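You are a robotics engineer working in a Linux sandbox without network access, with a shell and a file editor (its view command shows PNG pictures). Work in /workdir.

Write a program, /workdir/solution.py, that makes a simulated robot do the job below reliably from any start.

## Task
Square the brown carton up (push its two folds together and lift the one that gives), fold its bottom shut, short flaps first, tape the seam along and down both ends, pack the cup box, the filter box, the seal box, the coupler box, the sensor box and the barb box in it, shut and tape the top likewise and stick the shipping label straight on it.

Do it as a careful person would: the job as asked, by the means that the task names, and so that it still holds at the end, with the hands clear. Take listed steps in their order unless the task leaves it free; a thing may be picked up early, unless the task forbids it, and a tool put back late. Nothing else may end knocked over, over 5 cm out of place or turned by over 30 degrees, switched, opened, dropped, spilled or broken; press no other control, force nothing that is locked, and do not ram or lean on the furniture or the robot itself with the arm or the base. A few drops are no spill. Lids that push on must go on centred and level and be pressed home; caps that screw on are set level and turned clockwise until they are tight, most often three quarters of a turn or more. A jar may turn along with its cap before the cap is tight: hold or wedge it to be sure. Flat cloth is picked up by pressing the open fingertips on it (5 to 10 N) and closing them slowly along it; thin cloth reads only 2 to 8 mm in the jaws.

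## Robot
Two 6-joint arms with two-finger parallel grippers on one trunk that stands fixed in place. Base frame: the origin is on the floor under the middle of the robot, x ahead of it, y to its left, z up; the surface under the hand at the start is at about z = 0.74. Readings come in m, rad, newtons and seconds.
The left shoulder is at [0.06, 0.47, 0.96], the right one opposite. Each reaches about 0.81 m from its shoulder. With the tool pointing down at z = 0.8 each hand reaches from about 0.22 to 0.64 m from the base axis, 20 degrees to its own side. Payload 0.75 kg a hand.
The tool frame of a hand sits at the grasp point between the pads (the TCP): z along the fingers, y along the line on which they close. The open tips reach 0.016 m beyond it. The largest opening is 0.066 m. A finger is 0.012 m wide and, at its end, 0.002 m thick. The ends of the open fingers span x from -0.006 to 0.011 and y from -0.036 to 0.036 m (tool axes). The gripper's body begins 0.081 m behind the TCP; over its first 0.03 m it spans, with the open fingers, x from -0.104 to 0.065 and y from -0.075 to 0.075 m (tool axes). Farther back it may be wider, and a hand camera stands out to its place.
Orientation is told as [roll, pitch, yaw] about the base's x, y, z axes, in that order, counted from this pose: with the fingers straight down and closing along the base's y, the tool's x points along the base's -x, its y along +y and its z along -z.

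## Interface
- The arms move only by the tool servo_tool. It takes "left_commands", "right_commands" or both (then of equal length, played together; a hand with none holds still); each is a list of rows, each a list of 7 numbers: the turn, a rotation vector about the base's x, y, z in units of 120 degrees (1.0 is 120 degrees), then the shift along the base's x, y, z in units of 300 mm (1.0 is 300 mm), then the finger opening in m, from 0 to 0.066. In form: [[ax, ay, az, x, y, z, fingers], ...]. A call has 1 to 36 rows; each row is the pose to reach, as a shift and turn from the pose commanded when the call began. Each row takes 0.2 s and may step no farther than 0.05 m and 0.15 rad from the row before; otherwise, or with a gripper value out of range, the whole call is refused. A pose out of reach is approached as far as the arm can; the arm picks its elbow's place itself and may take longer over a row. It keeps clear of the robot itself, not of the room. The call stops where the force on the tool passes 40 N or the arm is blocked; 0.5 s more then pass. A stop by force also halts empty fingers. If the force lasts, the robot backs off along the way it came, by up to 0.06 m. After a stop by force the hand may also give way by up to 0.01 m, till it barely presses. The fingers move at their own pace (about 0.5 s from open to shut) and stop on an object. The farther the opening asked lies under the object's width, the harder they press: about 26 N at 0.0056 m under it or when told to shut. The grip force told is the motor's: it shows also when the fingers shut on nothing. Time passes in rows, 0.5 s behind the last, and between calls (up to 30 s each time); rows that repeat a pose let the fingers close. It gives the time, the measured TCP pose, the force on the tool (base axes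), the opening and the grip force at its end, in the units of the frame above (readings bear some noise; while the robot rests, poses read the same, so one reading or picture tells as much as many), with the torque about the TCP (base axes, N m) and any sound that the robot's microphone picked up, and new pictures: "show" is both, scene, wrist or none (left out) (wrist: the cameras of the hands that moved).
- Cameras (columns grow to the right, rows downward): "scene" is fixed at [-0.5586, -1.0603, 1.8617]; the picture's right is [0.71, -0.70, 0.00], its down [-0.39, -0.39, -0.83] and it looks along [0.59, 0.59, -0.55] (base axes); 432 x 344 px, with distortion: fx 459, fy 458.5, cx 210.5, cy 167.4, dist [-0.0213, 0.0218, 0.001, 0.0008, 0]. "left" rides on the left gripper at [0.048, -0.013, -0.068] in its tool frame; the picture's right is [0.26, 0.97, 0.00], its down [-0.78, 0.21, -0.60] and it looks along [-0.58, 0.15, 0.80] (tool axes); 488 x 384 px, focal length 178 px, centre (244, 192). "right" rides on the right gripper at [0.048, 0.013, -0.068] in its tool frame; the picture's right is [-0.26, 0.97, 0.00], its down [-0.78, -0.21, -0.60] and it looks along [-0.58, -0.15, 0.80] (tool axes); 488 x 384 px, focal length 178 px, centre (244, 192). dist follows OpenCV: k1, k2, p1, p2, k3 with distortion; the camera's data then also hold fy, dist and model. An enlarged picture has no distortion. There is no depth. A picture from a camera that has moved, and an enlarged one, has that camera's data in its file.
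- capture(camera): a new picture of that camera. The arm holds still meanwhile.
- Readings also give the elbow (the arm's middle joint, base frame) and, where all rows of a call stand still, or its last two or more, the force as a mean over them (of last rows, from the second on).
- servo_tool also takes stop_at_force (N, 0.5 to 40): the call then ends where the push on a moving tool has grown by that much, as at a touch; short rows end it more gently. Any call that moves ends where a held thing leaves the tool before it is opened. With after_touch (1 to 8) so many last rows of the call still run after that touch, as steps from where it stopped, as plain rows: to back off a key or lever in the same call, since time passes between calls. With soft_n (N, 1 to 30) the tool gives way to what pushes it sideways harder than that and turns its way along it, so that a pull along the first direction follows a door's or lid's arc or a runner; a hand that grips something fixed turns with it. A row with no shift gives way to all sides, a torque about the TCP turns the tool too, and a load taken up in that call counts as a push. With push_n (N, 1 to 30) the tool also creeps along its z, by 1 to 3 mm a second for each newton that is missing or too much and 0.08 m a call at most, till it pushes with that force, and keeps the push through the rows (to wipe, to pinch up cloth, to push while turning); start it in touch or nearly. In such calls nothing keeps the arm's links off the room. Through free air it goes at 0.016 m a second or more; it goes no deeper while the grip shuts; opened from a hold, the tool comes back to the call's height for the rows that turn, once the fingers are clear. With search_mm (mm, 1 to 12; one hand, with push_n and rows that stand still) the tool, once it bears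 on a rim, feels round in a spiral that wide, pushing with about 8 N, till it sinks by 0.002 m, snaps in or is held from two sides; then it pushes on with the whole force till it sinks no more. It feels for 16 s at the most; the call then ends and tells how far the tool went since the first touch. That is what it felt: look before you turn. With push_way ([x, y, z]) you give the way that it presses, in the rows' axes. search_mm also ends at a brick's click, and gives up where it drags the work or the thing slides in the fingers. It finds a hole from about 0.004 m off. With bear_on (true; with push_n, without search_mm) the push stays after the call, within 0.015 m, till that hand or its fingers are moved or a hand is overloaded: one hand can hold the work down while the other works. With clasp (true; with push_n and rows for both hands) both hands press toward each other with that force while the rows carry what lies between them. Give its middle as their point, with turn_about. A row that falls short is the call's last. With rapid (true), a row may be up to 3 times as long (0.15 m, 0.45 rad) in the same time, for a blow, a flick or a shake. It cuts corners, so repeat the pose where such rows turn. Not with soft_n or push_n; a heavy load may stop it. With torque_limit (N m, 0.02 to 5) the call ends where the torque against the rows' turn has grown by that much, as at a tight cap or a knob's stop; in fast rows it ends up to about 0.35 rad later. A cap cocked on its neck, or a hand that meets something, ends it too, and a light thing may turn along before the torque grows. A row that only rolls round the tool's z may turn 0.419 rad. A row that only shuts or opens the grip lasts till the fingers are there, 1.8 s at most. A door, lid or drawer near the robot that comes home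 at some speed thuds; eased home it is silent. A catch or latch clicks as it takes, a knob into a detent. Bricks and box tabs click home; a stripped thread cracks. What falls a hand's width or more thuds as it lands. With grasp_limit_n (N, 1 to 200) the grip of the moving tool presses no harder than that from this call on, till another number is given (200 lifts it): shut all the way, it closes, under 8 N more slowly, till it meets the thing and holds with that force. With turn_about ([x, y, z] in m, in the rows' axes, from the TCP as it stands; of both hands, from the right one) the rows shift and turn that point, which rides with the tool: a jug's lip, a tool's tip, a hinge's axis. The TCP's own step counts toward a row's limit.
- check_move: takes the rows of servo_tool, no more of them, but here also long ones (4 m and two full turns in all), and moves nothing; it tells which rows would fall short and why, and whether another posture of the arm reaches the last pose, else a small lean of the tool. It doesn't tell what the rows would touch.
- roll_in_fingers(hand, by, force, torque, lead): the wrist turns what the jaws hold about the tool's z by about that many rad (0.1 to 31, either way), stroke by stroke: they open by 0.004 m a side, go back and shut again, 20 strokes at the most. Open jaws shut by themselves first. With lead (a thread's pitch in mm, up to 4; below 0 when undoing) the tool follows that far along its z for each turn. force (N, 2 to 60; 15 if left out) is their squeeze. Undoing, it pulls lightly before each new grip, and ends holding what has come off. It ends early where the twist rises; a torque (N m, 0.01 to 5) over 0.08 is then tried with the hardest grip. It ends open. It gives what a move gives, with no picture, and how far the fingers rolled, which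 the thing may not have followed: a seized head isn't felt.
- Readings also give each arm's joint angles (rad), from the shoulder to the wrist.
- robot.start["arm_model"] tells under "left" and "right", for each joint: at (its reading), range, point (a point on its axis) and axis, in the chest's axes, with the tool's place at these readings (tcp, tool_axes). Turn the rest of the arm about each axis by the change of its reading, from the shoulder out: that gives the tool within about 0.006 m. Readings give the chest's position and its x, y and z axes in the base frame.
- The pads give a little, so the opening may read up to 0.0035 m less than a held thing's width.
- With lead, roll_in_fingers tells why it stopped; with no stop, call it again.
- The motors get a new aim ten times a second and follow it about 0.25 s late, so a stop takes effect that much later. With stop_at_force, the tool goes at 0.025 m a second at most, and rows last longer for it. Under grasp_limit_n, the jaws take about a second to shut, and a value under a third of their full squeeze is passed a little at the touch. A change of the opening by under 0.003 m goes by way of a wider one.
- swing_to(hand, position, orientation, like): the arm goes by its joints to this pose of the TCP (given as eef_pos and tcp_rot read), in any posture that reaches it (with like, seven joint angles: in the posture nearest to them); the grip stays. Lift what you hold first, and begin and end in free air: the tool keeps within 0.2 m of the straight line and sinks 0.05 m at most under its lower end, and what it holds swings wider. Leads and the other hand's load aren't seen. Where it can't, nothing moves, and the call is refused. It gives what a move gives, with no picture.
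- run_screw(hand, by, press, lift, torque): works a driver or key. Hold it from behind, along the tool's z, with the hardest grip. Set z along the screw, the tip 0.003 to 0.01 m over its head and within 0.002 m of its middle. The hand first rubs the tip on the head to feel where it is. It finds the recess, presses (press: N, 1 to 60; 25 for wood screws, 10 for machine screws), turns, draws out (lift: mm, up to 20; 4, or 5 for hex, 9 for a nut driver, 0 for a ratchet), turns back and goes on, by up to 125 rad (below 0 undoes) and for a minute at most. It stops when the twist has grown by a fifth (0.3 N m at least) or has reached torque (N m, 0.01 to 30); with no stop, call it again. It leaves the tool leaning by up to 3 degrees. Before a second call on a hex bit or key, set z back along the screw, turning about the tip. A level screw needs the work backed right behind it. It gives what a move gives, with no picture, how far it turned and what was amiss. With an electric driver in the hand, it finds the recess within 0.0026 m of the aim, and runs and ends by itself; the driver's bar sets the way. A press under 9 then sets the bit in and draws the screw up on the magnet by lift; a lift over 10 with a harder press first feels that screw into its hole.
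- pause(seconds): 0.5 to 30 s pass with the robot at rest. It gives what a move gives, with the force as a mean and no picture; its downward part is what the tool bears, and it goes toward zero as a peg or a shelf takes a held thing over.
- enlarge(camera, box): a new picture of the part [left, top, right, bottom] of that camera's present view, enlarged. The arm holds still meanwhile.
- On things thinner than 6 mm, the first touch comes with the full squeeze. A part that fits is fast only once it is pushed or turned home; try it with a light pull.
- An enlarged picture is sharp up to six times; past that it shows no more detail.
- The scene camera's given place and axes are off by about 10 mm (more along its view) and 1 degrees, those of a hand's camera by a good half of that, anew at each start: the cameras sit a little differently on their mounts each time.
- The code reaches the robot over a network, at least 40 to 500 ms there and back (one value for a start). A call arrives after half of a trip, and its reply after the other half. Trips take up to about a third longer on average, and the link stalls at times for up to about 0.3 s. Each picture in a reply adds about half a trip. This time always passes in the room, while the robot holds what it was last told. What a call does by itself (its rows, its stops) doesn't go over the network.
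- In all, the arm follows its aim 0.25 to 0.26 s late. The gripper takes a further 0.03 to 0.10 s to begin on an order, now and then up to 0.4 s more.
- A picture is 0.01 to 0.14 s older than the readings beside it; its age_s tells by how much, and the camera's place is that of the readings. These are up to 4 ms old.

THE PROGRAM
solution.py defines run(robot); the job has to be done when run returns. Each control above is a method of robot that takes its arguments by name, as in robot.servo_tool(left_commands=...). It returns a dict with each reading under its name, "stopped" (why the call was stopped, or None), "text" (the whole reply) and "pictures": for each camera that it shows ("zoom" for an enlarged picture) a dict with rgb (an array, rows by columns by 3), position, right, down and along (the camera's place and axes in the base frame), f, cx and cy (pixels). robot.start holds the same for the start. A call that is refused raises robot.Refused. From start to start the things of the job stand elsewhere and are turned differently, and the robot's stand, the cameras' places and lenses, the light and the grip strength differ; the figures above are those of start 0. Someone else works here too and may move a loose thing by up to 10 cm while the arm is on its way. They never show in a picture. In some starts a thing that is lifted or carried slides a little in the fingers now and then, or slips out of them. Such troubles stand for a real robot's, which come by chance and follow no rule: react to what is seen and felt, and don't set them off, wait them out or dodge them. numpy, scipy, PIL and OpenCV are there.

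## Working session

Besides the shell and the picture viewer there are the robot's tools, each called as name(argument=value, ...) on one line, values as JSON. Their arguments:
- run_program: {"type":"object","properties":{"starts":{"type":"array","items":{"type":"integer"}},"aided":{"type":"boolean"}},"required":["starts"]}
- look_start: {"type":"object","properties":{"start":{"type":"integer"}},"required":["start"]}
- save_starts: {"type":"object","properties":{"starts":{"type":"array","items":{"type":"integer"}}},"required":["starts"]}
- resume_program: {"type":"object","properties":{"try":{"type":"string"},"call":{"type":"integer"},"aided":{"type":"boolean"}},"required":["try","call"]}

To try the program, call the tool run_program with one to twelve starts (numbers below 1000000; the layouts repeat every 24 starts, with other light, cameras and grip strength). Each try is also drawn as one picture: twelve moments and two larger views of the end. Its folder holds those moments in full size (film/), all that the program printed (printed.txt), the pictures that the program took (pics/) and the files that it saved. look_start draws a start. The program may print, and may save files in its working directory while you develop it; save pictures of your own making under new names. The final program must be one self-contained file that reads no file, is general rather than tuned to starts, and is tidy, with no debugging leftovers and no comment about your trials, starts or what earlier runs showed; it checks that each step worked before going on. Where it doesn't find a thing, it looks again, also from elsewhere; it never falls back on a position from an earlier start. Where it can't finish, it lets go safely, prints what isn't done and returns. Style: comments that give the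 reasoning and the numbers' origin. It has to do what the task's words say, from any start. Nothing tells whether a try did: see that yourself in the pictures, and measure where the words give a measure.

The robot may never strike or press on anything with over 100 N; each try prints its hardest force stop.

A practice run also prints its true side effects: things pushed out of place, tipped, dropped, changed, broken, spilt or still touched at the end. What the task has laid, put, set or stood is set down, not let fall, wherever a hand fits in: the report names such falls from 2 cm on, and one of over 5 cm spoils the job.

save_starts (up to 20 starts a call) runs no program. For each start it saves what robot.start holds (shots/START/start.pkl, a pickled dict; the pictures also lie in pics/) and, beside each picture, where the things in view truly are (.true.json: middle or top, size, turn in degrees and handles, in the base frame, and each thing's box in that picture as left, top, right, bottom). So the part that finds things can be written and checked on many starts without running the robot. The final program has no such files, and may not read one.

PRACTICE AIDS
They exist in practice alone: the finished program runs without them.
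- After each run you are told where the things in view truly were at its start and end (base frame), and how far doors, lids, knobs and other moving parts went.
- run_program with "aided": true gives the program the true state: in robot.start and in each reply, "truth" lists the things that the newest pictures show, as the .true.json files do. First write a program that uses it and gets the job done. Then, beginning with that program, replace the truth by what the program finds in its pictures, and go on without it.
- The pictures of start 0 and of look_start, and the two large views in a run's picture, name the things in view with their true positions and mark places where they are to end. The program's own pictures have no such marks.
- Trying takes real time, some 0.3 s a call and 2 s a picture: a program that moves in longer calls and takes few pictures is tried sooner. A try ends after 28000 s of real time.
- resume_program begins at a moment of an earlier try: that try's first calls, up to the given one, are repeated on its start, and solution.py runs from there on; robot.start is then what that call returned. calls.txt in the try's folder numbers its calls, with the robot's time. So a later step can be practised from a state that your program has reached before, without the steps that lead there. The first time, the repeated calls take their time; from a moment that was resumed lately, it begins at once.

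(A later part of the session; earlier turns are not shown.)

View /tmp/m.png

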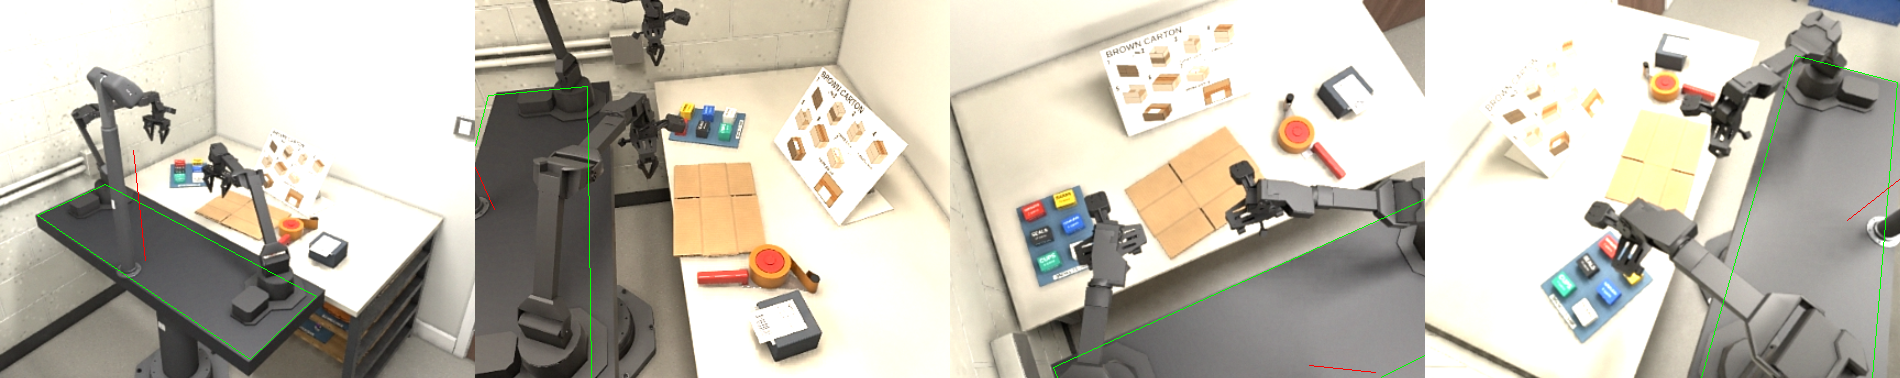

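```bash
cd /workdir; ls; ls src dev tools; wc -l src/*; cat src/00_head.py src/10_arm.py
```

```text
__pycache__
dev
exp
lay.pkl
lib.py
pics
runs
shots
solution.py
src
start0
tools
dev:
collect.py
dev.py

src:
00_head.py
10_arm.py
20_calib.py
30_vision.py
40_things.py
50_job.py

tools:
ba.py
build.sh
design.py
fit.py
fit2.py
fric.py
fric2.py
fric3.py
l.sh
last.sh
lay.py
load.py
mont.py
order.py
ortho_all.py
plot.py
reach.py
stiff.py
tcal.py
tcal2.py
tcal3.py
tcal4.py
tcal5.py
tcol.py
tortho.py
tvis.py
   71 src/00_head.py
  270 src/10_arm.py
  102 src/20_calib.py
  115 src/30_vision.py
   93 src/40_things.py
  578 src/50_job.py
 1229 total
"""Squares up, tapes, packs, shuts and labels a carton with two soft-jointed arms.

Lengths are in m and forces in N. Angles are in degrees, but for joint angles (rad).
"""
import itertools
from collections import namedtuple

import cv2
import numpy as np
from scipy.optimize import minimize
from scipy.spatial.transform import Rotation

# ---------------------------------------------------------------- geometry

EX, EY, UP = np.eye(3)
ZERO = np.zeros(3)
DOWN = np.diag([-1.0, 1.0, -1.0])  # tool axes with the fingers straight down
TABLE = 0.74
ramp = np.interp
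norm = np.linalg.norm


def cos(angle):
    return np.cos(np.radians(angle))


def sin(angle):
    return np.sin(np.radians(angle))


def unit(v):
    return np.asarray(v, float) / norm(v, axis=-1, keepdims=True)


def heading(v):
    return np.degrees(np.arctan2(v[1], v[0]))


def spin(axis, rad):
    """Rotation matrix about the coordinate axis with this index."""
    i, j = (axis + 1) % 3, (axis + 2) % 3
    R = np.eye(3)
    R[i, i] = R[j, j] = np.cos(rad)
    R[j, i] = np.sin(rad)
    R[i, j] = -R[j, i]
    return R


def yawed(angle):
    return spin(2, np.radians(angle))


def turned(axis, angle):
    return Rotation.from_rotvec(unit(axis) * np.radians(angle)).as_matrix()


def rotvec(R):
    return Rotation.from_matrix(R).as_rotvec()


def axes(z, x=None, y=None):
    """Tool axes with the fingers along z, and x (or y) as near to the given way as can be."""
    z = unit(z)
    x = unit(np.cross(np.cross(z, x) if y is None else y, z))
    return np.column_stack([x, np.cross(z, x), z])


class Mishap(Exception):
    """A step did not have its effect."""


# ---------------------------------------------------------------- arms

# Link lengths and joint ranges from robot.start["arm_model"], without its rigid third joint.
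# The upper arm is cranked by CRANK; the elbow is kept a little short of straight.
UPPER_ARM, FOREARM, HAND, CRANK = 0.3059, 0.3001, 0.1997, 0.1974
TIPS = 0.016  # from the TCP to the ends of the fingers
LOWEST = np.array([-3.0, -1.75, 0.4, -3.02, -1.79, -3.02])
HIGHEST = np.array([3.0, 1.2, 3.05, 3.02, 2.16, 3.02])
WIDE = 0.066

# How each joint comes to rest off its command, fitted to joint readings: sag per N m of the
# arm's own weight, give per N m of outer load, and a dead band from friction that grows with load.
SAG = np.array([0, 2.8, 3.4, 15, 10, 15]) * 1e-3
GIVE = np.array([15, 5.5, 5.5, 15, 10, 45]) * 1e-3
FRICTION = np.array([4.9, 3.5, 4.5, 2.5, 2.5, 5]) * 1e-3
FRICTION_PER_NM = np.array([0, 1.1, 1, 1, 1, 0]) * 1e-3

# Outermost points of the hand, in tool axes from the fingertips: tips, rail, mounts and wrist.
HULL = np.array([[0, .036, 0], [0, -.036, 0], [.03, .075, -.097], [.03, -.075, -.097],
                 [-.03, .075, -.097], [-.03, -.075, -.097], [-.105, 0, -.112], [.068, 0, -.09],
                 [.05, 0, -.216], [-.05, 0, -.216], [0, .05, -.216], [0, -.05, -.216]])

# What a hand is to do: the middle of its fingertips, its axes, its opening, the force it exerts.
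Pose = namedtuple('Pose', 'p R gap push', defaults=[ZERO])
# The same with joint angles in place of p and R.
Posture = namedtuple('Posture', 'q gap push', defaults=[ZERO])


def shifted(pose, by, **changes):
    return pose._replace(p=pose.p + by, **changes)


def backed(pose, by, **changes):
    """The pose drawn back along the fingers, and pushing no more."""
    return shifted(pose, -by * pose.R[:, 2], push=ZERO, **changes)


def between(a, b, t):
    R = Rotation.from_rotvec(t * rotvec(b.R @ a.R.T)).as_matrix() @ a.R
    return Pose(a.p + t * (b.p - a.p), R, b.gap, a.push + t * (b.push - a.push))


class Arm:
    """Kinematics and state of one arm. Joint angles are true ones: reading plus offset."""

    def __init__(self, name):
        self.name = name
        self.side = 1 if name == 'left' else -1
        self.shoulder = np.array([0.06, 0.47 * self.side, 0.96])
        self.offset = np.zeros(6)      # of the joints' zeros
        self.mount = np.zeros(6)       # shift and turn of the camera from its given place
        self.grey = np.full(3, 145.0)  # how that camera renders the grey table
        self.point = ZERO              # where the hand or its tool touches, from the fingertips
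        self.load = (0.0, ZERO)        # weight and middle of what it holds
        self.hull = HULL
        self.slack = np.zeros(6)       # the side of its dead band on which each joint rests
        self.posture = self.pose = self.command = None
        self.reading = self.gap = self.squeeze = None

    def chain(self, q):
        """Fingertips, tool axes, and a point on and the direction of each joint's axis."""
        mirror = -self.side
        waist = spin(2, mirror * q[0])
        elbow = self.shoulder + UPPER_ARM * waist @ spin(1, q[1] + CRANK)[:, 2]
        fore = waist @ spin(1, q[1] + q[2] - np.pi / 2) @ spin(0, mirror * q[3])
        wrist = elbow + FOREARM * fore[:, 0]
        R = fore @ spin(1, q[4] + np.pi / 2) @ spin(2, mirror * q[5])
        points = np.array([self.shoulder, self.shoulder, elbow, wrist, wrist, wrist])
        ways = np.array([mirror * UP, waist[:, 1], waist[:, 1],
                         mirror * fore[:, 0], fore[:, 1], mirror * R[:, 2]])
        return wrist + (HAND + TIPS) * R[:, 2], R, points, ways

    def now(self):
        """Where the hand has truly got to."""
        return Pose(*self.chain(self.reading + self.offset)[:2], self.gap)

    def solve(self, pose, bend=1):
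        """Joint angles for a pose, with the wrist bent this way (1 or -1)."""
        mirror = -self.side
        w = pose.p - (HAND + TIPS) * pose.R[:, 2] - self.shoulder
        reach = min(norm(w), UPPER_ARM + FOREARM - 0.002)
        waist = np.arctan2(w[1], w[0])
        lean = np.arctan2(norm(w[:2]), w[2]) - np.arccos(
            (UPPER_ARM ** 2 + reach ** 2 - FOREARM ** 2) / (2 * UPPER_ARM * reach))
        elbow = np.arccos((reach ** 2 - UPPER_ARM ** 2 - FOREARM ** 2) / (2 * UPPER_ARM * FOREARM))
        W = (spin(2, waist) @ spin(1, lean + elbow - np.pi / 2)).T @ pose.R @ spin(1, -np.pi / 2)
        q = [mirror * waist, lean - CRANK, elbow + CRANK,
             mirror * np.arctan2(bend * W[1, 0], -bend * W[2, 0]),
             bend * np.arccos(np.clip(W[0, 0], -1, 1)),
             mirror * np.arctan2(bend * W[0, 1], bend * W[0, 2])]
        return self.follow(pose, np.clip((q - self.offset + np.pi) % (2 * np.pi) - np.pi, LOWEST, HIGHEST) + self.offset)

    def follow(self, pose, last):
        """Joint angles for a pose, near the last ones.

        The point that touches counts most (1 mm as much as 3 degrees), so at the end of the reach
        the tool leans instead of falling short. A weak pull toward the last angles keeps a nearly
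        straight wrist from whirling round.
        """
        q, goal = last, pose.p + pose.R @ self.point
        lowest, highest = LOWEST + self.offset, HIGHEST + self.offset
        for _ in range(30):
            p, R, points, ways = self.chain(q)
            p = p + R @ self.point
            error = np.r_[goal - p, 0.02 * rotvec(pose.R @ R.T), 0.0015 * (last - q)]
            slope = np.vstack([np.cross(ways, p - points).T, 0.02 * ways.T, 0.0015 * np.eye(6)])
            step = np.linalg.lstsq(slope, error, rcond=None)[0]
            free = ~((q <= lowest) & (step < 0) | (q >= highest) & (step > 0))
            if not free.all():
                step = np.linalg.lstsq(slope * free, error, rcond=None)[0]
            q = np.clip(q + step / max(1, abs(step).max() / 0.2), lowest, highest)
            if abs(step).max() < 2e-3:
                break
        return q

    def rehearse(self, poses, bend):
        """The first joint angles for a run of poses, and how badly the arm would follow the run."""
        first = q = self.solve(poses[0], bend)
        worst = 0.0
        for a, b in zip(poses[:1] + poses, poses):
            parts = 1 + int(max(norm(b.p - a.p) / 0.05, norm(rotvec(b.R @ a.R.T)) / 0.25))
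            for i in range(parts):
                pose = between(a, b, (i + 1) / parts)
                q = self.follow(pose, q)
                p, R = self.chain(q)[:2]
                worst = max(worst, norm(p - pose.p) * 10 + norm(rotvec(R @ pose.R.T))
                            + 0.1 * max(0, 0.3 - abs(q[4])))
        return first, worst + 0.002 * abs(first - self.posture.q).sum()

    def entry(self, poses):
        """The posture from which a run of poses is followed best."""
        q, _ = min((self.rehearse(poses, bend) for bend in (1, -1)), key=lambda trial: trial[1])
        return Posture(q, poses[0].gap)

    def raised(self, q, floor):
        """The posture leaned back at the shoulder till the whole hand is above this height."""
        q = q.copy()
        for _ in range(20):
            p, R = self.chain(q)[:2]
            missing = floor - p[2] - (self.hull @ R[2]).min()
            if missing < 0.001:
                break
            q[1] -= missing / 0.7
        return q

    def aim(self, posture, moved):
        """The TCP pose to command so that the soft joints come to rest in this posture."""
        p, R, points, ways = self.chain(posture.q)
        shoulder, _, elbow, wrist = points[:4]

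        def torque(at, force):
            return np.cross(ways, at - points) @ force

        # Weights of the upper arm, the forearm and the hand, on the joints that bear them.
        own = (torque(shoulder + 0.68 * (elbow - shoulder), -7.75 * UP) * [1, 1, 0, 0, 0, 0]
               + torque(elbow + 0.6 * (wrist - elbow), -7.16 * UP) * [1, 1, 1, 0, 0, 0]
               + torque(wrist + R @ [-0.005, 0, 0.09], -6.87 * UP))
        outer = torque(p + R @ self.point, posture.push) + torque(p + R @ self.load[1], self.load[0] * UP)
        self.slack = np.clip(self.slack + moved / 0.002, -1, 1)
        lead = GIVE * outer - SAG * own + self.slack * (FRICTION + FRICTION_PER_NM * abs(own - outer))
        p, R = self.chain(posture.q - self.offset + lead)[:2]
        return p - TIPS * R[:, 2], R

    def adopt(self, posture):
        self.posture = posture
        self.pose = Pose(*self.chain(posture.q)[:2], posture.gap, posture.push)


class Rig:
    """Moves the two arms, singly or in step."""

    def __init__(self, robot):
        self.robot = robot
        self.arms = self.left, self.right = Arm('left'), Arm('right')
        self.heard = ''
        self.note(robot.start)
        for arm in self.arms:
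            arm.adopt(Posture(arm.reading, WIDE))

    def note(self, reply):
        for arm in self.arms:
            arm.reading = np.delete(reply[arm.name + '_joint angles'], 2)
            arm.gap = reply[arm.name + '_finger_gap']
            arm.squeeze = reply[arm.name + '_grasp_force']
        self.heard += ''.join(line for line in reply['text'].splitlines() if 'heard' in line)
        return reply

    def anchor(self, arm):
        """Rows count from the commanded pose, which no reading tells; a swing makes it known."""
        arm.command = p, R = arm.aim(arm.posture, 0.0)
        self.note(self.robot.swing_to(
            hand=arm.name, position=p.tolist(),
            orientation=Rotation.from_matrix(R @ DOWN).as_euler('xyz').tolist(),
            like=np.insert(arm.posture.q - arm.offset, 2, 0).tolist()))

    def play(self, tracks, rest=0):
        """Plays equally long lists of postures, with more in between where they lie far apart."""
        rows = {arm: [] for arm in tracks}
        for goals in zip(*tracks.values()):
            parts = 1
            for arm, goal in zip(tracks, goals):
                (p0, R0), (p1, R1) = arm.chain(arm.posture.q)[:2], arm.chain(goal.q)[:2]
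                parts = max(parts, int(np.ceil(max(
                    norm(p1 - p0) / 0.034 + norm(goal.push - arm.posture.push) / 3,
                    norm(rotvec(R1 @ R0.T)) / 0.115, abs(goal.q - arm.posture.q).max() / 0.14))))
            for arm, goal in zip(tracks, goals):
                last = arm.posture
                for i in range(parts):
                    posture = Posture(*(a + (b - a) * (i + 1) / parts for a, b in zip(last, goal)))
                    rows[arm].append((*arm.aim(posture, (goal.q - last.q) / parts), goal.gap))
                arm.adopt(goal)
        for track in rows.values():
            track += track[-1:] * rest
        for first in range(0, len(track), 36):
            self.send({arm: track[first:first + 36] for arm, track in rows.items()})

    def send(self, rows):
        commands = {}
        for arm, track in rows.items():
            p0, R0 = arm.command
            commands[arm.name + '_commands'] = [
                np.r_[rotvec(R @ R0.T) / np.radians(120), (p - p0) / 0.3, np.clip(gap, 0, WIDE)].tolist()
                for p, R, gap in track]
            arm.command = track[-1][:2]
        stopped = self.note(self.robot.servo_tool(**commands))['stopped']
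        if stopped:
            for arm in rows:
                arm.adopt(Posture(arm.reading + arm.offset, arm.posture.gap))
                arm.command = arm.aim(arm.posture, 0.0)
            raise Mishap('a move was stopped: %s' % stopped)

    def move(self, paths, step=0.03, rest=0):
        """Moves hands in straight lines through their poses, by at most step in a row."""
        paths = {arm: [arm.pose] + ([path] if isinstance(path, Pose) else list(path))
                 for arm, path in paths.items()}
        tracks = {arm: [arm.posture] for arm in paths}
        for k in range(1, max(map(len, paths.values()))):
            legs = {arm: (path + path[-1:] * k)[k - 1:k + 1] for arm, path in paths.items()}
            parts = 1 + int(max(max(norm(b.p - a.p), 0.12 * norm(rotvec(b.R @ a.R.T)))
                                for a, b in legs.values()) / step)
            for arm, (a, b) in legs.items():
                for i in range(parts):
                    pose = between(a, b, (i + 1) / parts)
                    tracks[arm].append(Posture(arm.follow(pose, tracks[arm][-1].q), pose.gap, pose.push))
        self.play({arm: track[1:] for arm, track in tracks.items()}, rest)
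        for arm, path in paths.items():
            arm.pose = path[-1]

    def grip(self, arms, gap):
        self.move({arm: arm.pose._replace(gap=gap) for arm in arms}, rest=3)

    def travel(self, goals, floor):
        """Takes arms to postures by their joints, keeping the hands above a height on the way."""
        parts = 1 + int(max(abs(goal.q - arm.posture.q).max() for arm, goal in goals.items()) / 0.13)
        tracks = {}
        for arm, goal in goals.items():
            way = [arm.raised(q, floor) for q in np.linspace(arm.posture.q, goal.q, parts + 1)]
            tracks[arm] = [Posture(way[0], arm.posture.gap)] + [Posture(q, goal.gap) for q in way[1:]] + [goal]
        self.play(tracks)

    def approach(self, paths, floor):
        """Travels to the first pose of each path, in the posture that suits the whole path."""
        self.travel({arm: arm.entry(path) for arm, path in paths.items()}, floor)
        for arm, path in paths.items():
            arm.pose = path[0]

    def look(self, arms):
        return [View(arm, self.robot.capture(camera=arm.name)['pictures'][arm.name]) for arm in arms]
```

```bash
cd /workdir; cat src/20_calib.py src/30_vision.py src/40_things.py
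```

```text
# ---------------------------------------------------------------- cameras

# Corners of a finger, in tool axes from its tip's inner face, with a small margin.
FINGER = np.array([[-.008, -.002, .002], [.012, -.002, .002], [-.008, .005, .002], [.012, .005, .002],
                   [-.024, -.002, -.1], [.02, -.002, -.08], [-.024, .055, -.1], [.02, .05, -.075]])

# Postures that spread every joint over its range while the poster and the table stay in sight.
# They suit both arms, which mirror each other, and keep each hand high on its own side.
CALIBRATION = np.array([
    [.8, .2, 1.1, 0, 1.8, .8], [-.3, .3, 2, 1.5, 1.2, .4], [.7, .4, 1.4, 2.7, -.4, -1.4],
    [.6, .4, 1.7, 2.8, .3, .2], [.7, .6, .9, 2.5, -1.4, 1], [1, -.1, 2.1, 1.7, -.4, 1.2],
    [.6, .4, 1.8, -.4, -.3, 2.5], [-.3, .2, 2, -1.8, -1.1, 1.7], [.4, .4, 1.5, -2, -.9, 1.4],
    [.7, 0, 2, -.5, .2, 1.5], [1.1, -.1, 2.2, -1.7, 1, .3], [.9, .2, 2.1, -1.7, .9, -.8],
    [.2, .3, 1.6, -2, -.9, -2.4], [1.1, 0, 1.7, 2.5, -1.1, -2.7], [.3, -.1, 1.6, -.1, 1.4, .3]])
# What is to be expected of the six joint offsets (rad) and the camera's shift (m) and turn (rad).
DOUBT = np.array([.035, .012, .012, .045, .045, .045] + [.004] * 3 + [.005] * 3)


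class View:
    """A picture from a hand's camera."""

    def __init__(self, arm, picture):
        self.arm, self.reading, self.rgb = arm, arm.reading, picture['rgb']
        self.f, self.centre = picture['f'], np.array([picture['cx'], picture['cy']]) - 0.5
        p, R = arm.chain(self.reading)[:2]
        self.seat = R.T @ (picture['position'] - p)
        self.seat_axes = R.T @ np.column_stack([picture[way] for way in ('right', 'down', 'along')])
        self.locate()
        p, R = arm.now()[:2]
        self.clear = np.ones(self.rgb.shape[:2], np.uint8)  # where the fingers hide nothing
        for side in (1, -1):
            corners = self.project(p + (FINGER + [0, arm.gap / 2, 0]) * [1, side, 1] @ R.T)
            cv2.fillConvexPoly(self.clear, cv2.convexHull(corners.astype(np.int32)), 0)

    def locate(self):
        arm = self.arm
        p, R = arm.chain(self.reading + arm.offset)[:2]
        self.origin = p + R @ (self.seat + arm.mount[:3])
        self.axes = R @ Rotation.from_rotvec(arm.mount[3:]).as_matrix() @ self.seat_axes

    def project(self, points):
        seen = (points - self.origin) @ self.axes
        return self.centre + self.f * seen[..., :2] / np.maximum(seen[..., 2:], 0.004)


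def features(view):
    """Rays (in camera axes) to the distinct spots of a picture, and their RootSIFT descriptors."""
    grey = cv2.cvtColor(view.rgb, cv2.COLOR_RGB2GRAY)
    grey = cv2.convertScaleAbs(grey, alpha=220 / np.percentile(grey, 98))
    spots, looks = cv2.SIFT_create(800, contrastThreshold=0.025).detectAndCompute(
        grey, cv2.erode(view.clear, np.ones((15, 15))))
    if len(spots) < 2:
        return np.tile(UP, (2, 1)), np.zeros((2, 128))
    # SIFT doubles the picture, which shifts its spots by a quarter of a pixel.
    across = (np.array([spot.pt for spot in spots]) - 0.25 - view.centre) / view.f
    return unit(np.c_[across, np.ones(len(spots))]), np.sqrt(looks / looks.sum(1, keepdims=True))


def calibrate(arms, views):
    """Sets the joint offsets and camera mounts so that all rays to one and the same spot meet.

    The shoulders' known places and the links' lengths give the frame and the scale.
    Returns the largest doubt (rad) that is left in a joint offset.
    """
    found = [features(view) for view in views]
    matches = []
    for i, (rays, looks) in enumerate(found):
        for j, (other_rays, other_looks) in enumerate(found[:i]):
            distance = 1 - looks @ other_looks.T
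            best = distance.argmin(1)
            nearest, second = np.partition(distance, 1, axis=1)[:, :2].T
            good = (nearest < 0.6 * second) & (distance.argmin(0)[best] == np.arange(len(best)))
            matches += [(i, j, rays[k], other_rays[best[k]]) for k in np.flatnonzero(good)]
    if len(matches) < 200:
        return np.inf
    i, j, rays, other_rays = map(np.array, zip(*matches))

    def misses(x):
        for arm, values in zip(arms, x.reshape(2, 12) * DOUBT):
            arm.offset, arm.mount = values[:6], values[6:]
        for view in views:
            view.locate()
        origins, turns = np.array([v.origin for v in views]), np.array([v.axes for v in views])
        a, b = np.einsum('nij,nj->ni', turns[i], rays), np.einsum('nij,nj->ni', turns[j], other_rays)
        base = origins[i] - origins[j]
        across_a, across_b = np.cross(base, a), np.cross(base, b)
        return views[0].f * (across_a * b).sum(1) / np.sqrt((across_a ** 2 + across_b ** 2).sum(1))

    x = np.zeros(24)
    for tolerance in np.geomspace(12, 0.5, 16):  # in pixels; false matches drop out as it narrows
        miss = misses(x)
        slope = np.column_stack([misses(x + nudge) - miss for nudge in 1e-3 * np.eye(24)]) / 1e-3
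        step = np.zeros(24)
        for _ in range(4):
            weight = 1 / (tolerance * (1 + ((miss + slope @ step) / tolerance) ** 2)) ** 2
            normal = slope.T * weight @ slope + np.eye(24)
            step = -np.linalg.solve(normal, slope.T * weight @ miss + x)
        x += step
    misses(x)
    return (np.sqrt(np.diag(np.linalg.inv(normal))).reshape(2, 12) * DOUBT)[:, :5].max()


# ---------------------------------------------------------------- finding things

# Hue (degrees in the plane of red less green and green less blue), and the saturations between
# which a pixel goes from not having the colour to having it.
HUES = {'card': (49, .02, .085), 'tape': (47, .13, .19), 'red': (3, .08, .2), 'yellow': (77, .1, .2),
        'green': (170, .09, .15), 'blue': (249, .15, .22)}
BOXES = {'cup': 'green', 'filter': 'white', 'seal': 'black', 'coupler': 'blue', 'sensor': 'red',
         'barb': 'yellow'}


def grey_of(views):
    """The typical colour of what is bright and pale, mostly the table."""
    pixels = np.concatenate([view.rgb[view.clear > 0][::17] for view in views]).astype(float)
    return np.median(pixels[(pixels.min(1) > 0.7 * pixels.max(1)) & (pixels.max(1) > 80)], axis=0)


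def evidence(view, colour):
    """For each pixel: how far it has the colour, times its say; and its say."""
    rgb = view.rgb
    if colour in BOXES.values():  # lettering is no hole in a thing: wipe it out
        rgb = cv2.morphologyEx(rgb, cv2.MORPH_CLOSE if colour in ('white', 'yellow') else cv2.MORPH_OPEN,
                               np.ones((3, 3)))
    r, g, b = cv2.split(((rgb + 1.0) / view.arm.grey).astype(np.float32))
    light = (r + g + b) / 3
    chroma = (r - g + 1j * (g - b)) / (3 * light + 0.03)
    say = view.clear
    if colour == 'black':
        has = ramp(light, [.28, .48], [1, 0]) * ramp(abs(chroma), [.05, .11], [1, 0])
    elif colour == 'white':
        has = ramp(light, [.7, 1.5], [0, 1]) * ramp(abs(chroma), [.04, .09], [1, 0])
    else:
        hue, faint, full = HUES[colour]
        chroma = chroma * np.exp(-1j * np.radians(hue))
        has = ramp(chroma.real, [faint, full], [0, 1]) * ramp(abs(np.angle(chroma, deg=True)), [16, 28], [1, 0])
        has = has * ramp(light, [.12, .2], [0, 1])
        say = say * np.maximum(has, ramp(light, [.3, .6], [.05, 1]))  # dark grey may be an arm in front
    return np.dstack([has * say, say]).astype(np.float32)


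def contrast(faces, views, maps):
    """How much more of a colour lies within the outline of these faces than in a rim round it."""
    sums = np.zeros((2, 2))
    for view, layers in zip(views, maps):
        outlines = [view.project(face) for face in faces]
        corners = np.concatenate(outlines)
        low = np.maximum(corners.min(0) - 6, 0).astype(int)
        high = np.clip(corners.max(0) + 7, low, layers.shape[1::-1]).astype(int)
        part = layers[low[1]:high[1], low[0]:high[0]]
        if part.size:
            inside = np.zeros(part.shape[:2], np.uint8)
            for outline in outlines:
                cv2.fillConvexPoly(inside, ((outline - low) * 16).astype(np.int32), 1, cv2.LINE_8, 4)
            rim = cv2.dilate(inside, np.ones((9, 9), np.uint8)) - inside
            for total, mask in zip(sums, (inside, rim)):
                total += np.array(cv2.mean(part, mask)[:2]) * cv2.countNonZero(mask)
    # The constants count against a place of which hardly anything is seen.
    return sums[0, 0] / (sums[0, 1] + 60) - (sums[1, 0] + 20) / (sums[1, 1] + 20)


def find(views, colour, shape, guess, pitch, span=0):
    """Fits the outline of shape(*values) to a colour. Returns the values and their contrast.

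    The best few points of a grid of this pitch, which reaches span either way, are refined.
    """
    maps = [evidence(view, colour) for view in views]
    guess, pitch = np.array(guess, float), np.array(pitch, float)

    def misfit(x):
        return -contrast(shape(*(guess + x * pitch)), views, maps)

    def refine(x, size):
        simplex = np.vstack([x, x + size * np.eye(len(x))])
        return minimize(misfit, x, method='Nelder-Mead',
                        options={'initial_simplex': simplex, 'xatol': abs(size) / 20, 'fatol': 1}).x

    counts = np.round(span / pitch).astype(int)
    grid = np.array(list(itertools.product(*(range(-n, n + 1) for n in counts))), float)
    best = min((refine(x, 0.7) for x in sorted(grid, key=misfit)[:4]), key=misfit)
    best = refine(refine(best, -0.5), 0.2)
    return guess + best * pitch, -misfit(best)


def table_edge(views):
    """The table's near edge as (x at y = 0, slope): the line with the darker floor all along it."""
    y = np.linspace(-0.5, 0.6, 56)

    def step(line):
        points = np.c_[line[0] + line[1] * y, y, np.full_like(y, TABLE)]
        ratios = []
        for view in views:
            u, v = view.project(np.array([points - 0.008 * EX, points + 0.008 * EX])).round().astype(int).T
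            seen = ((u >= 0) & (u < view.clear.shape[1]) & (v >= 0) & (v < view.clear.shape[0])).all(1)
            u, v = u[seen], v[seen]
            light = view.rgb[v, u].sum(2)[view.clear[v, u].all(1)] + 60.0
            ratios += list(np.clip(light[:, 1] / light[:, 0] - 1, -0.3, 0.3))
        return sum(ratios) / (len(ratios) + 20)

    return max(itertools.product(np.arange(0.17, 0.48, 0.005), np.arange(-0.2, 0.21, 0.02)), key=step)


def prism(outline, low, high):
    """The faces of an upright prism."""
    top, bottom = (np.c_[outline, np.full(len(outline), z)] for z in (high, low))
    return [top] + [np.array([top[i - 1], top[i], bottom[i], bottom[i - 1]]) for i in range(len(top))]


def oblong(length, width):
    return np.array([[1, 1], [-1, 1], [-1, -1], [1, -1]]) * [length / 2, width / 2]


def placed(faces, x, y, yaw):
    R = yawed(yaw)
    return [face @ R.T + [x, y, 0] for face in faces]


# ---------------------------------------------------------------- the things of the job

# The carton: half its length and width between the walls' middles, half the card's thickness,
# and a flap's length. The short flaps hinge a little below the rim, to lie under the long ones.
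HALF_LENGTH, HALF_WIDTH, SKIN, FLAP, SHORT_DROP = 0.1115, 0.0815, 0.002, 0.08, 0.0055
END = HALF_LENGTH + SKIN
UPRIGHT = TABLE + 0.096          # height of the rim when it stands on its shut bottom
UPSIDE_DOWN = UPRIGHT + 0.0805   # and when it stands on its open top flaps

BOX = np.array([0.056, 0.04, 0.035])
BOARD = TABLE + 0.008
LABEL_LENGTH, LABEL_WIDTH, FEEDER = 0.114, 0.076, TABLE + 0.075

# The tape gun, from the middle of its roller: x toward the nose, y toward the blade's side,
# z up as it lies. It is held by the front of its handle, near its centre of gravity.
ROLLER, GUN_LEVEL, GUN_WEIGHT = 0.012, TABLE + 0.029, 3.45
GUN_GRIP, GUN_MIDDLE, GUN_ROLL = np.array([[-.183, .034, -.01], [-.125, .045, 0], [-.107, .058, 0]])
GUN_IN_HAND = np.diag([1.0, -1.0, -1.0])
RING = np.c_[cos(np.arange(0, 360, 20)), sin(np.arange(0, 360, 20))]
GUN_RED = (prism(oblong(0.13, 0.021) + [-0.2325, 0.034], -0.013, 0.013)
           + prism(0.037 * RING + GUN_ROLL[:2], 0, 0.0235)[:1])
GUN_HULL = np.array([[x, y, z] for x, y in ((.012, -.012), (.012, .03), (-.107, .115), (-.3, .034))
                     for z in (-.029, .029)])


class Stand:
    """Where the carton stands.

    s runs along the seam toward the left arm, n across it away from the robot, z up from the rim.
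    A flap's angle is 0 when it stands straight up and 90 when it is shut.
    """

    def __init__(self, x, y, azimuth, rim):
        self.spot, self.rim = np.array([x, y, azimuth]), rim
        self.s = yawed(azimuth)[:, 0]
        self.n = np.cross(self.s, UP)

    def way(self, s, n, z=0.0):
        return s * self.s + n * self.n + z * UP

    def at(self, s, n, z=0.0):
        return np.r_[self.spot[:2], self.rim] + self.way(s, n, z)

    def local(self, point):
        return (point - self.at(0, 0)) @ np.column_stack([self.s, self.n, UP])

    def toward(self, spot, t):
        return Stand(*(self.spot + t * (spot - self.spot)), self.rim)

    def leaning(self, to_s, to_n, x):
        """Tool axes that point down with the wrist leaning by these angles along s and n."""
        return axes(-self.way(sin(to_s) / cos(to_s), sin(to_n) / cos(to_n), 1), x)

    def on_short(self, end, angle, out, off=0.0, n=0.0):
        """A point this far out from the crease of a short flap, and off its outer side."""
        return self.at(end * (HALF_LENGTH - out * sin(angle) + off * cos(angle)), n,
                       out * cos(angle) + off * sin(angle) - SHORT_DROP)

    def on_long(self, side, angle, out, off=0.0, s=0.0):
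        return self.at(s, side * (HALF_WIDTH - out * sin(angle) + off * cos(angle)),
                       out * cos(angle) + off * sin(angle))

    def faces(self, short, long):
        faces = placed(prism(oblong(2 * END, 2 * (HALF_WIDTH + SKIN)), TABLE, self.rim), *self.spot)
        corners = ((0, 1), (0, -1), (FLAP, -1), (FLAP, 1))
        for k in (1, -1):
            faces.append(np.array([self.on_short(k, short, out, 0, i * (HALF_WIDTH - SKIN)) for out, i in corners]))
            faces.append(np.array([self.on_long(k, long, out, 0, i * HALF_LENGTH) for out, i in corners]))
        return faces


def sleeve(x, y, azimuth, shear):
    """The carton lying on its front wall, whose middle is given; the end walls rise by shear."""
    lying = Stand(x, y, azimuth, TABLE + SKIN)
    rise = 2 * HALF_WIDTH * lying.way(-cos(shear), 0, sin(shear))
    folds = [lying.at(END, 0), lying.at(END, 0) + rise, lying.at(-END, 0) + rise, lying.at(-END, 0)]
    half = (UPSIDE_DOWN + FLAP - TABLE) / 2 * lying.n
    return [np.array([a + half, a - half, b - half, b + half]) for a, b in zip(folds, folds[1:] + folds)]


def small_box(x, y, yaw, size=BOX, foot=BOARD):
    return placed(prism(oblong(*size[:2]), foot, foot + size[2]), x, y, yaw)


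def lying_gun(x, y, yaw):
    """The gun's red parts; x and y are those of the place where it is gripped."""
    return placed([face + [-GUN_GRIP[0], -GUN_GRIP[1], GUN_LEVEL] for face in GUN_RED], x, y, yaw)


def flat_label(x, y, yaw, height=FEEDER):
    return placed(prism(oblong(LABEL_LENGTH, LABEL_WIDTH), 0, height)[:1], x, y, yaw)
```

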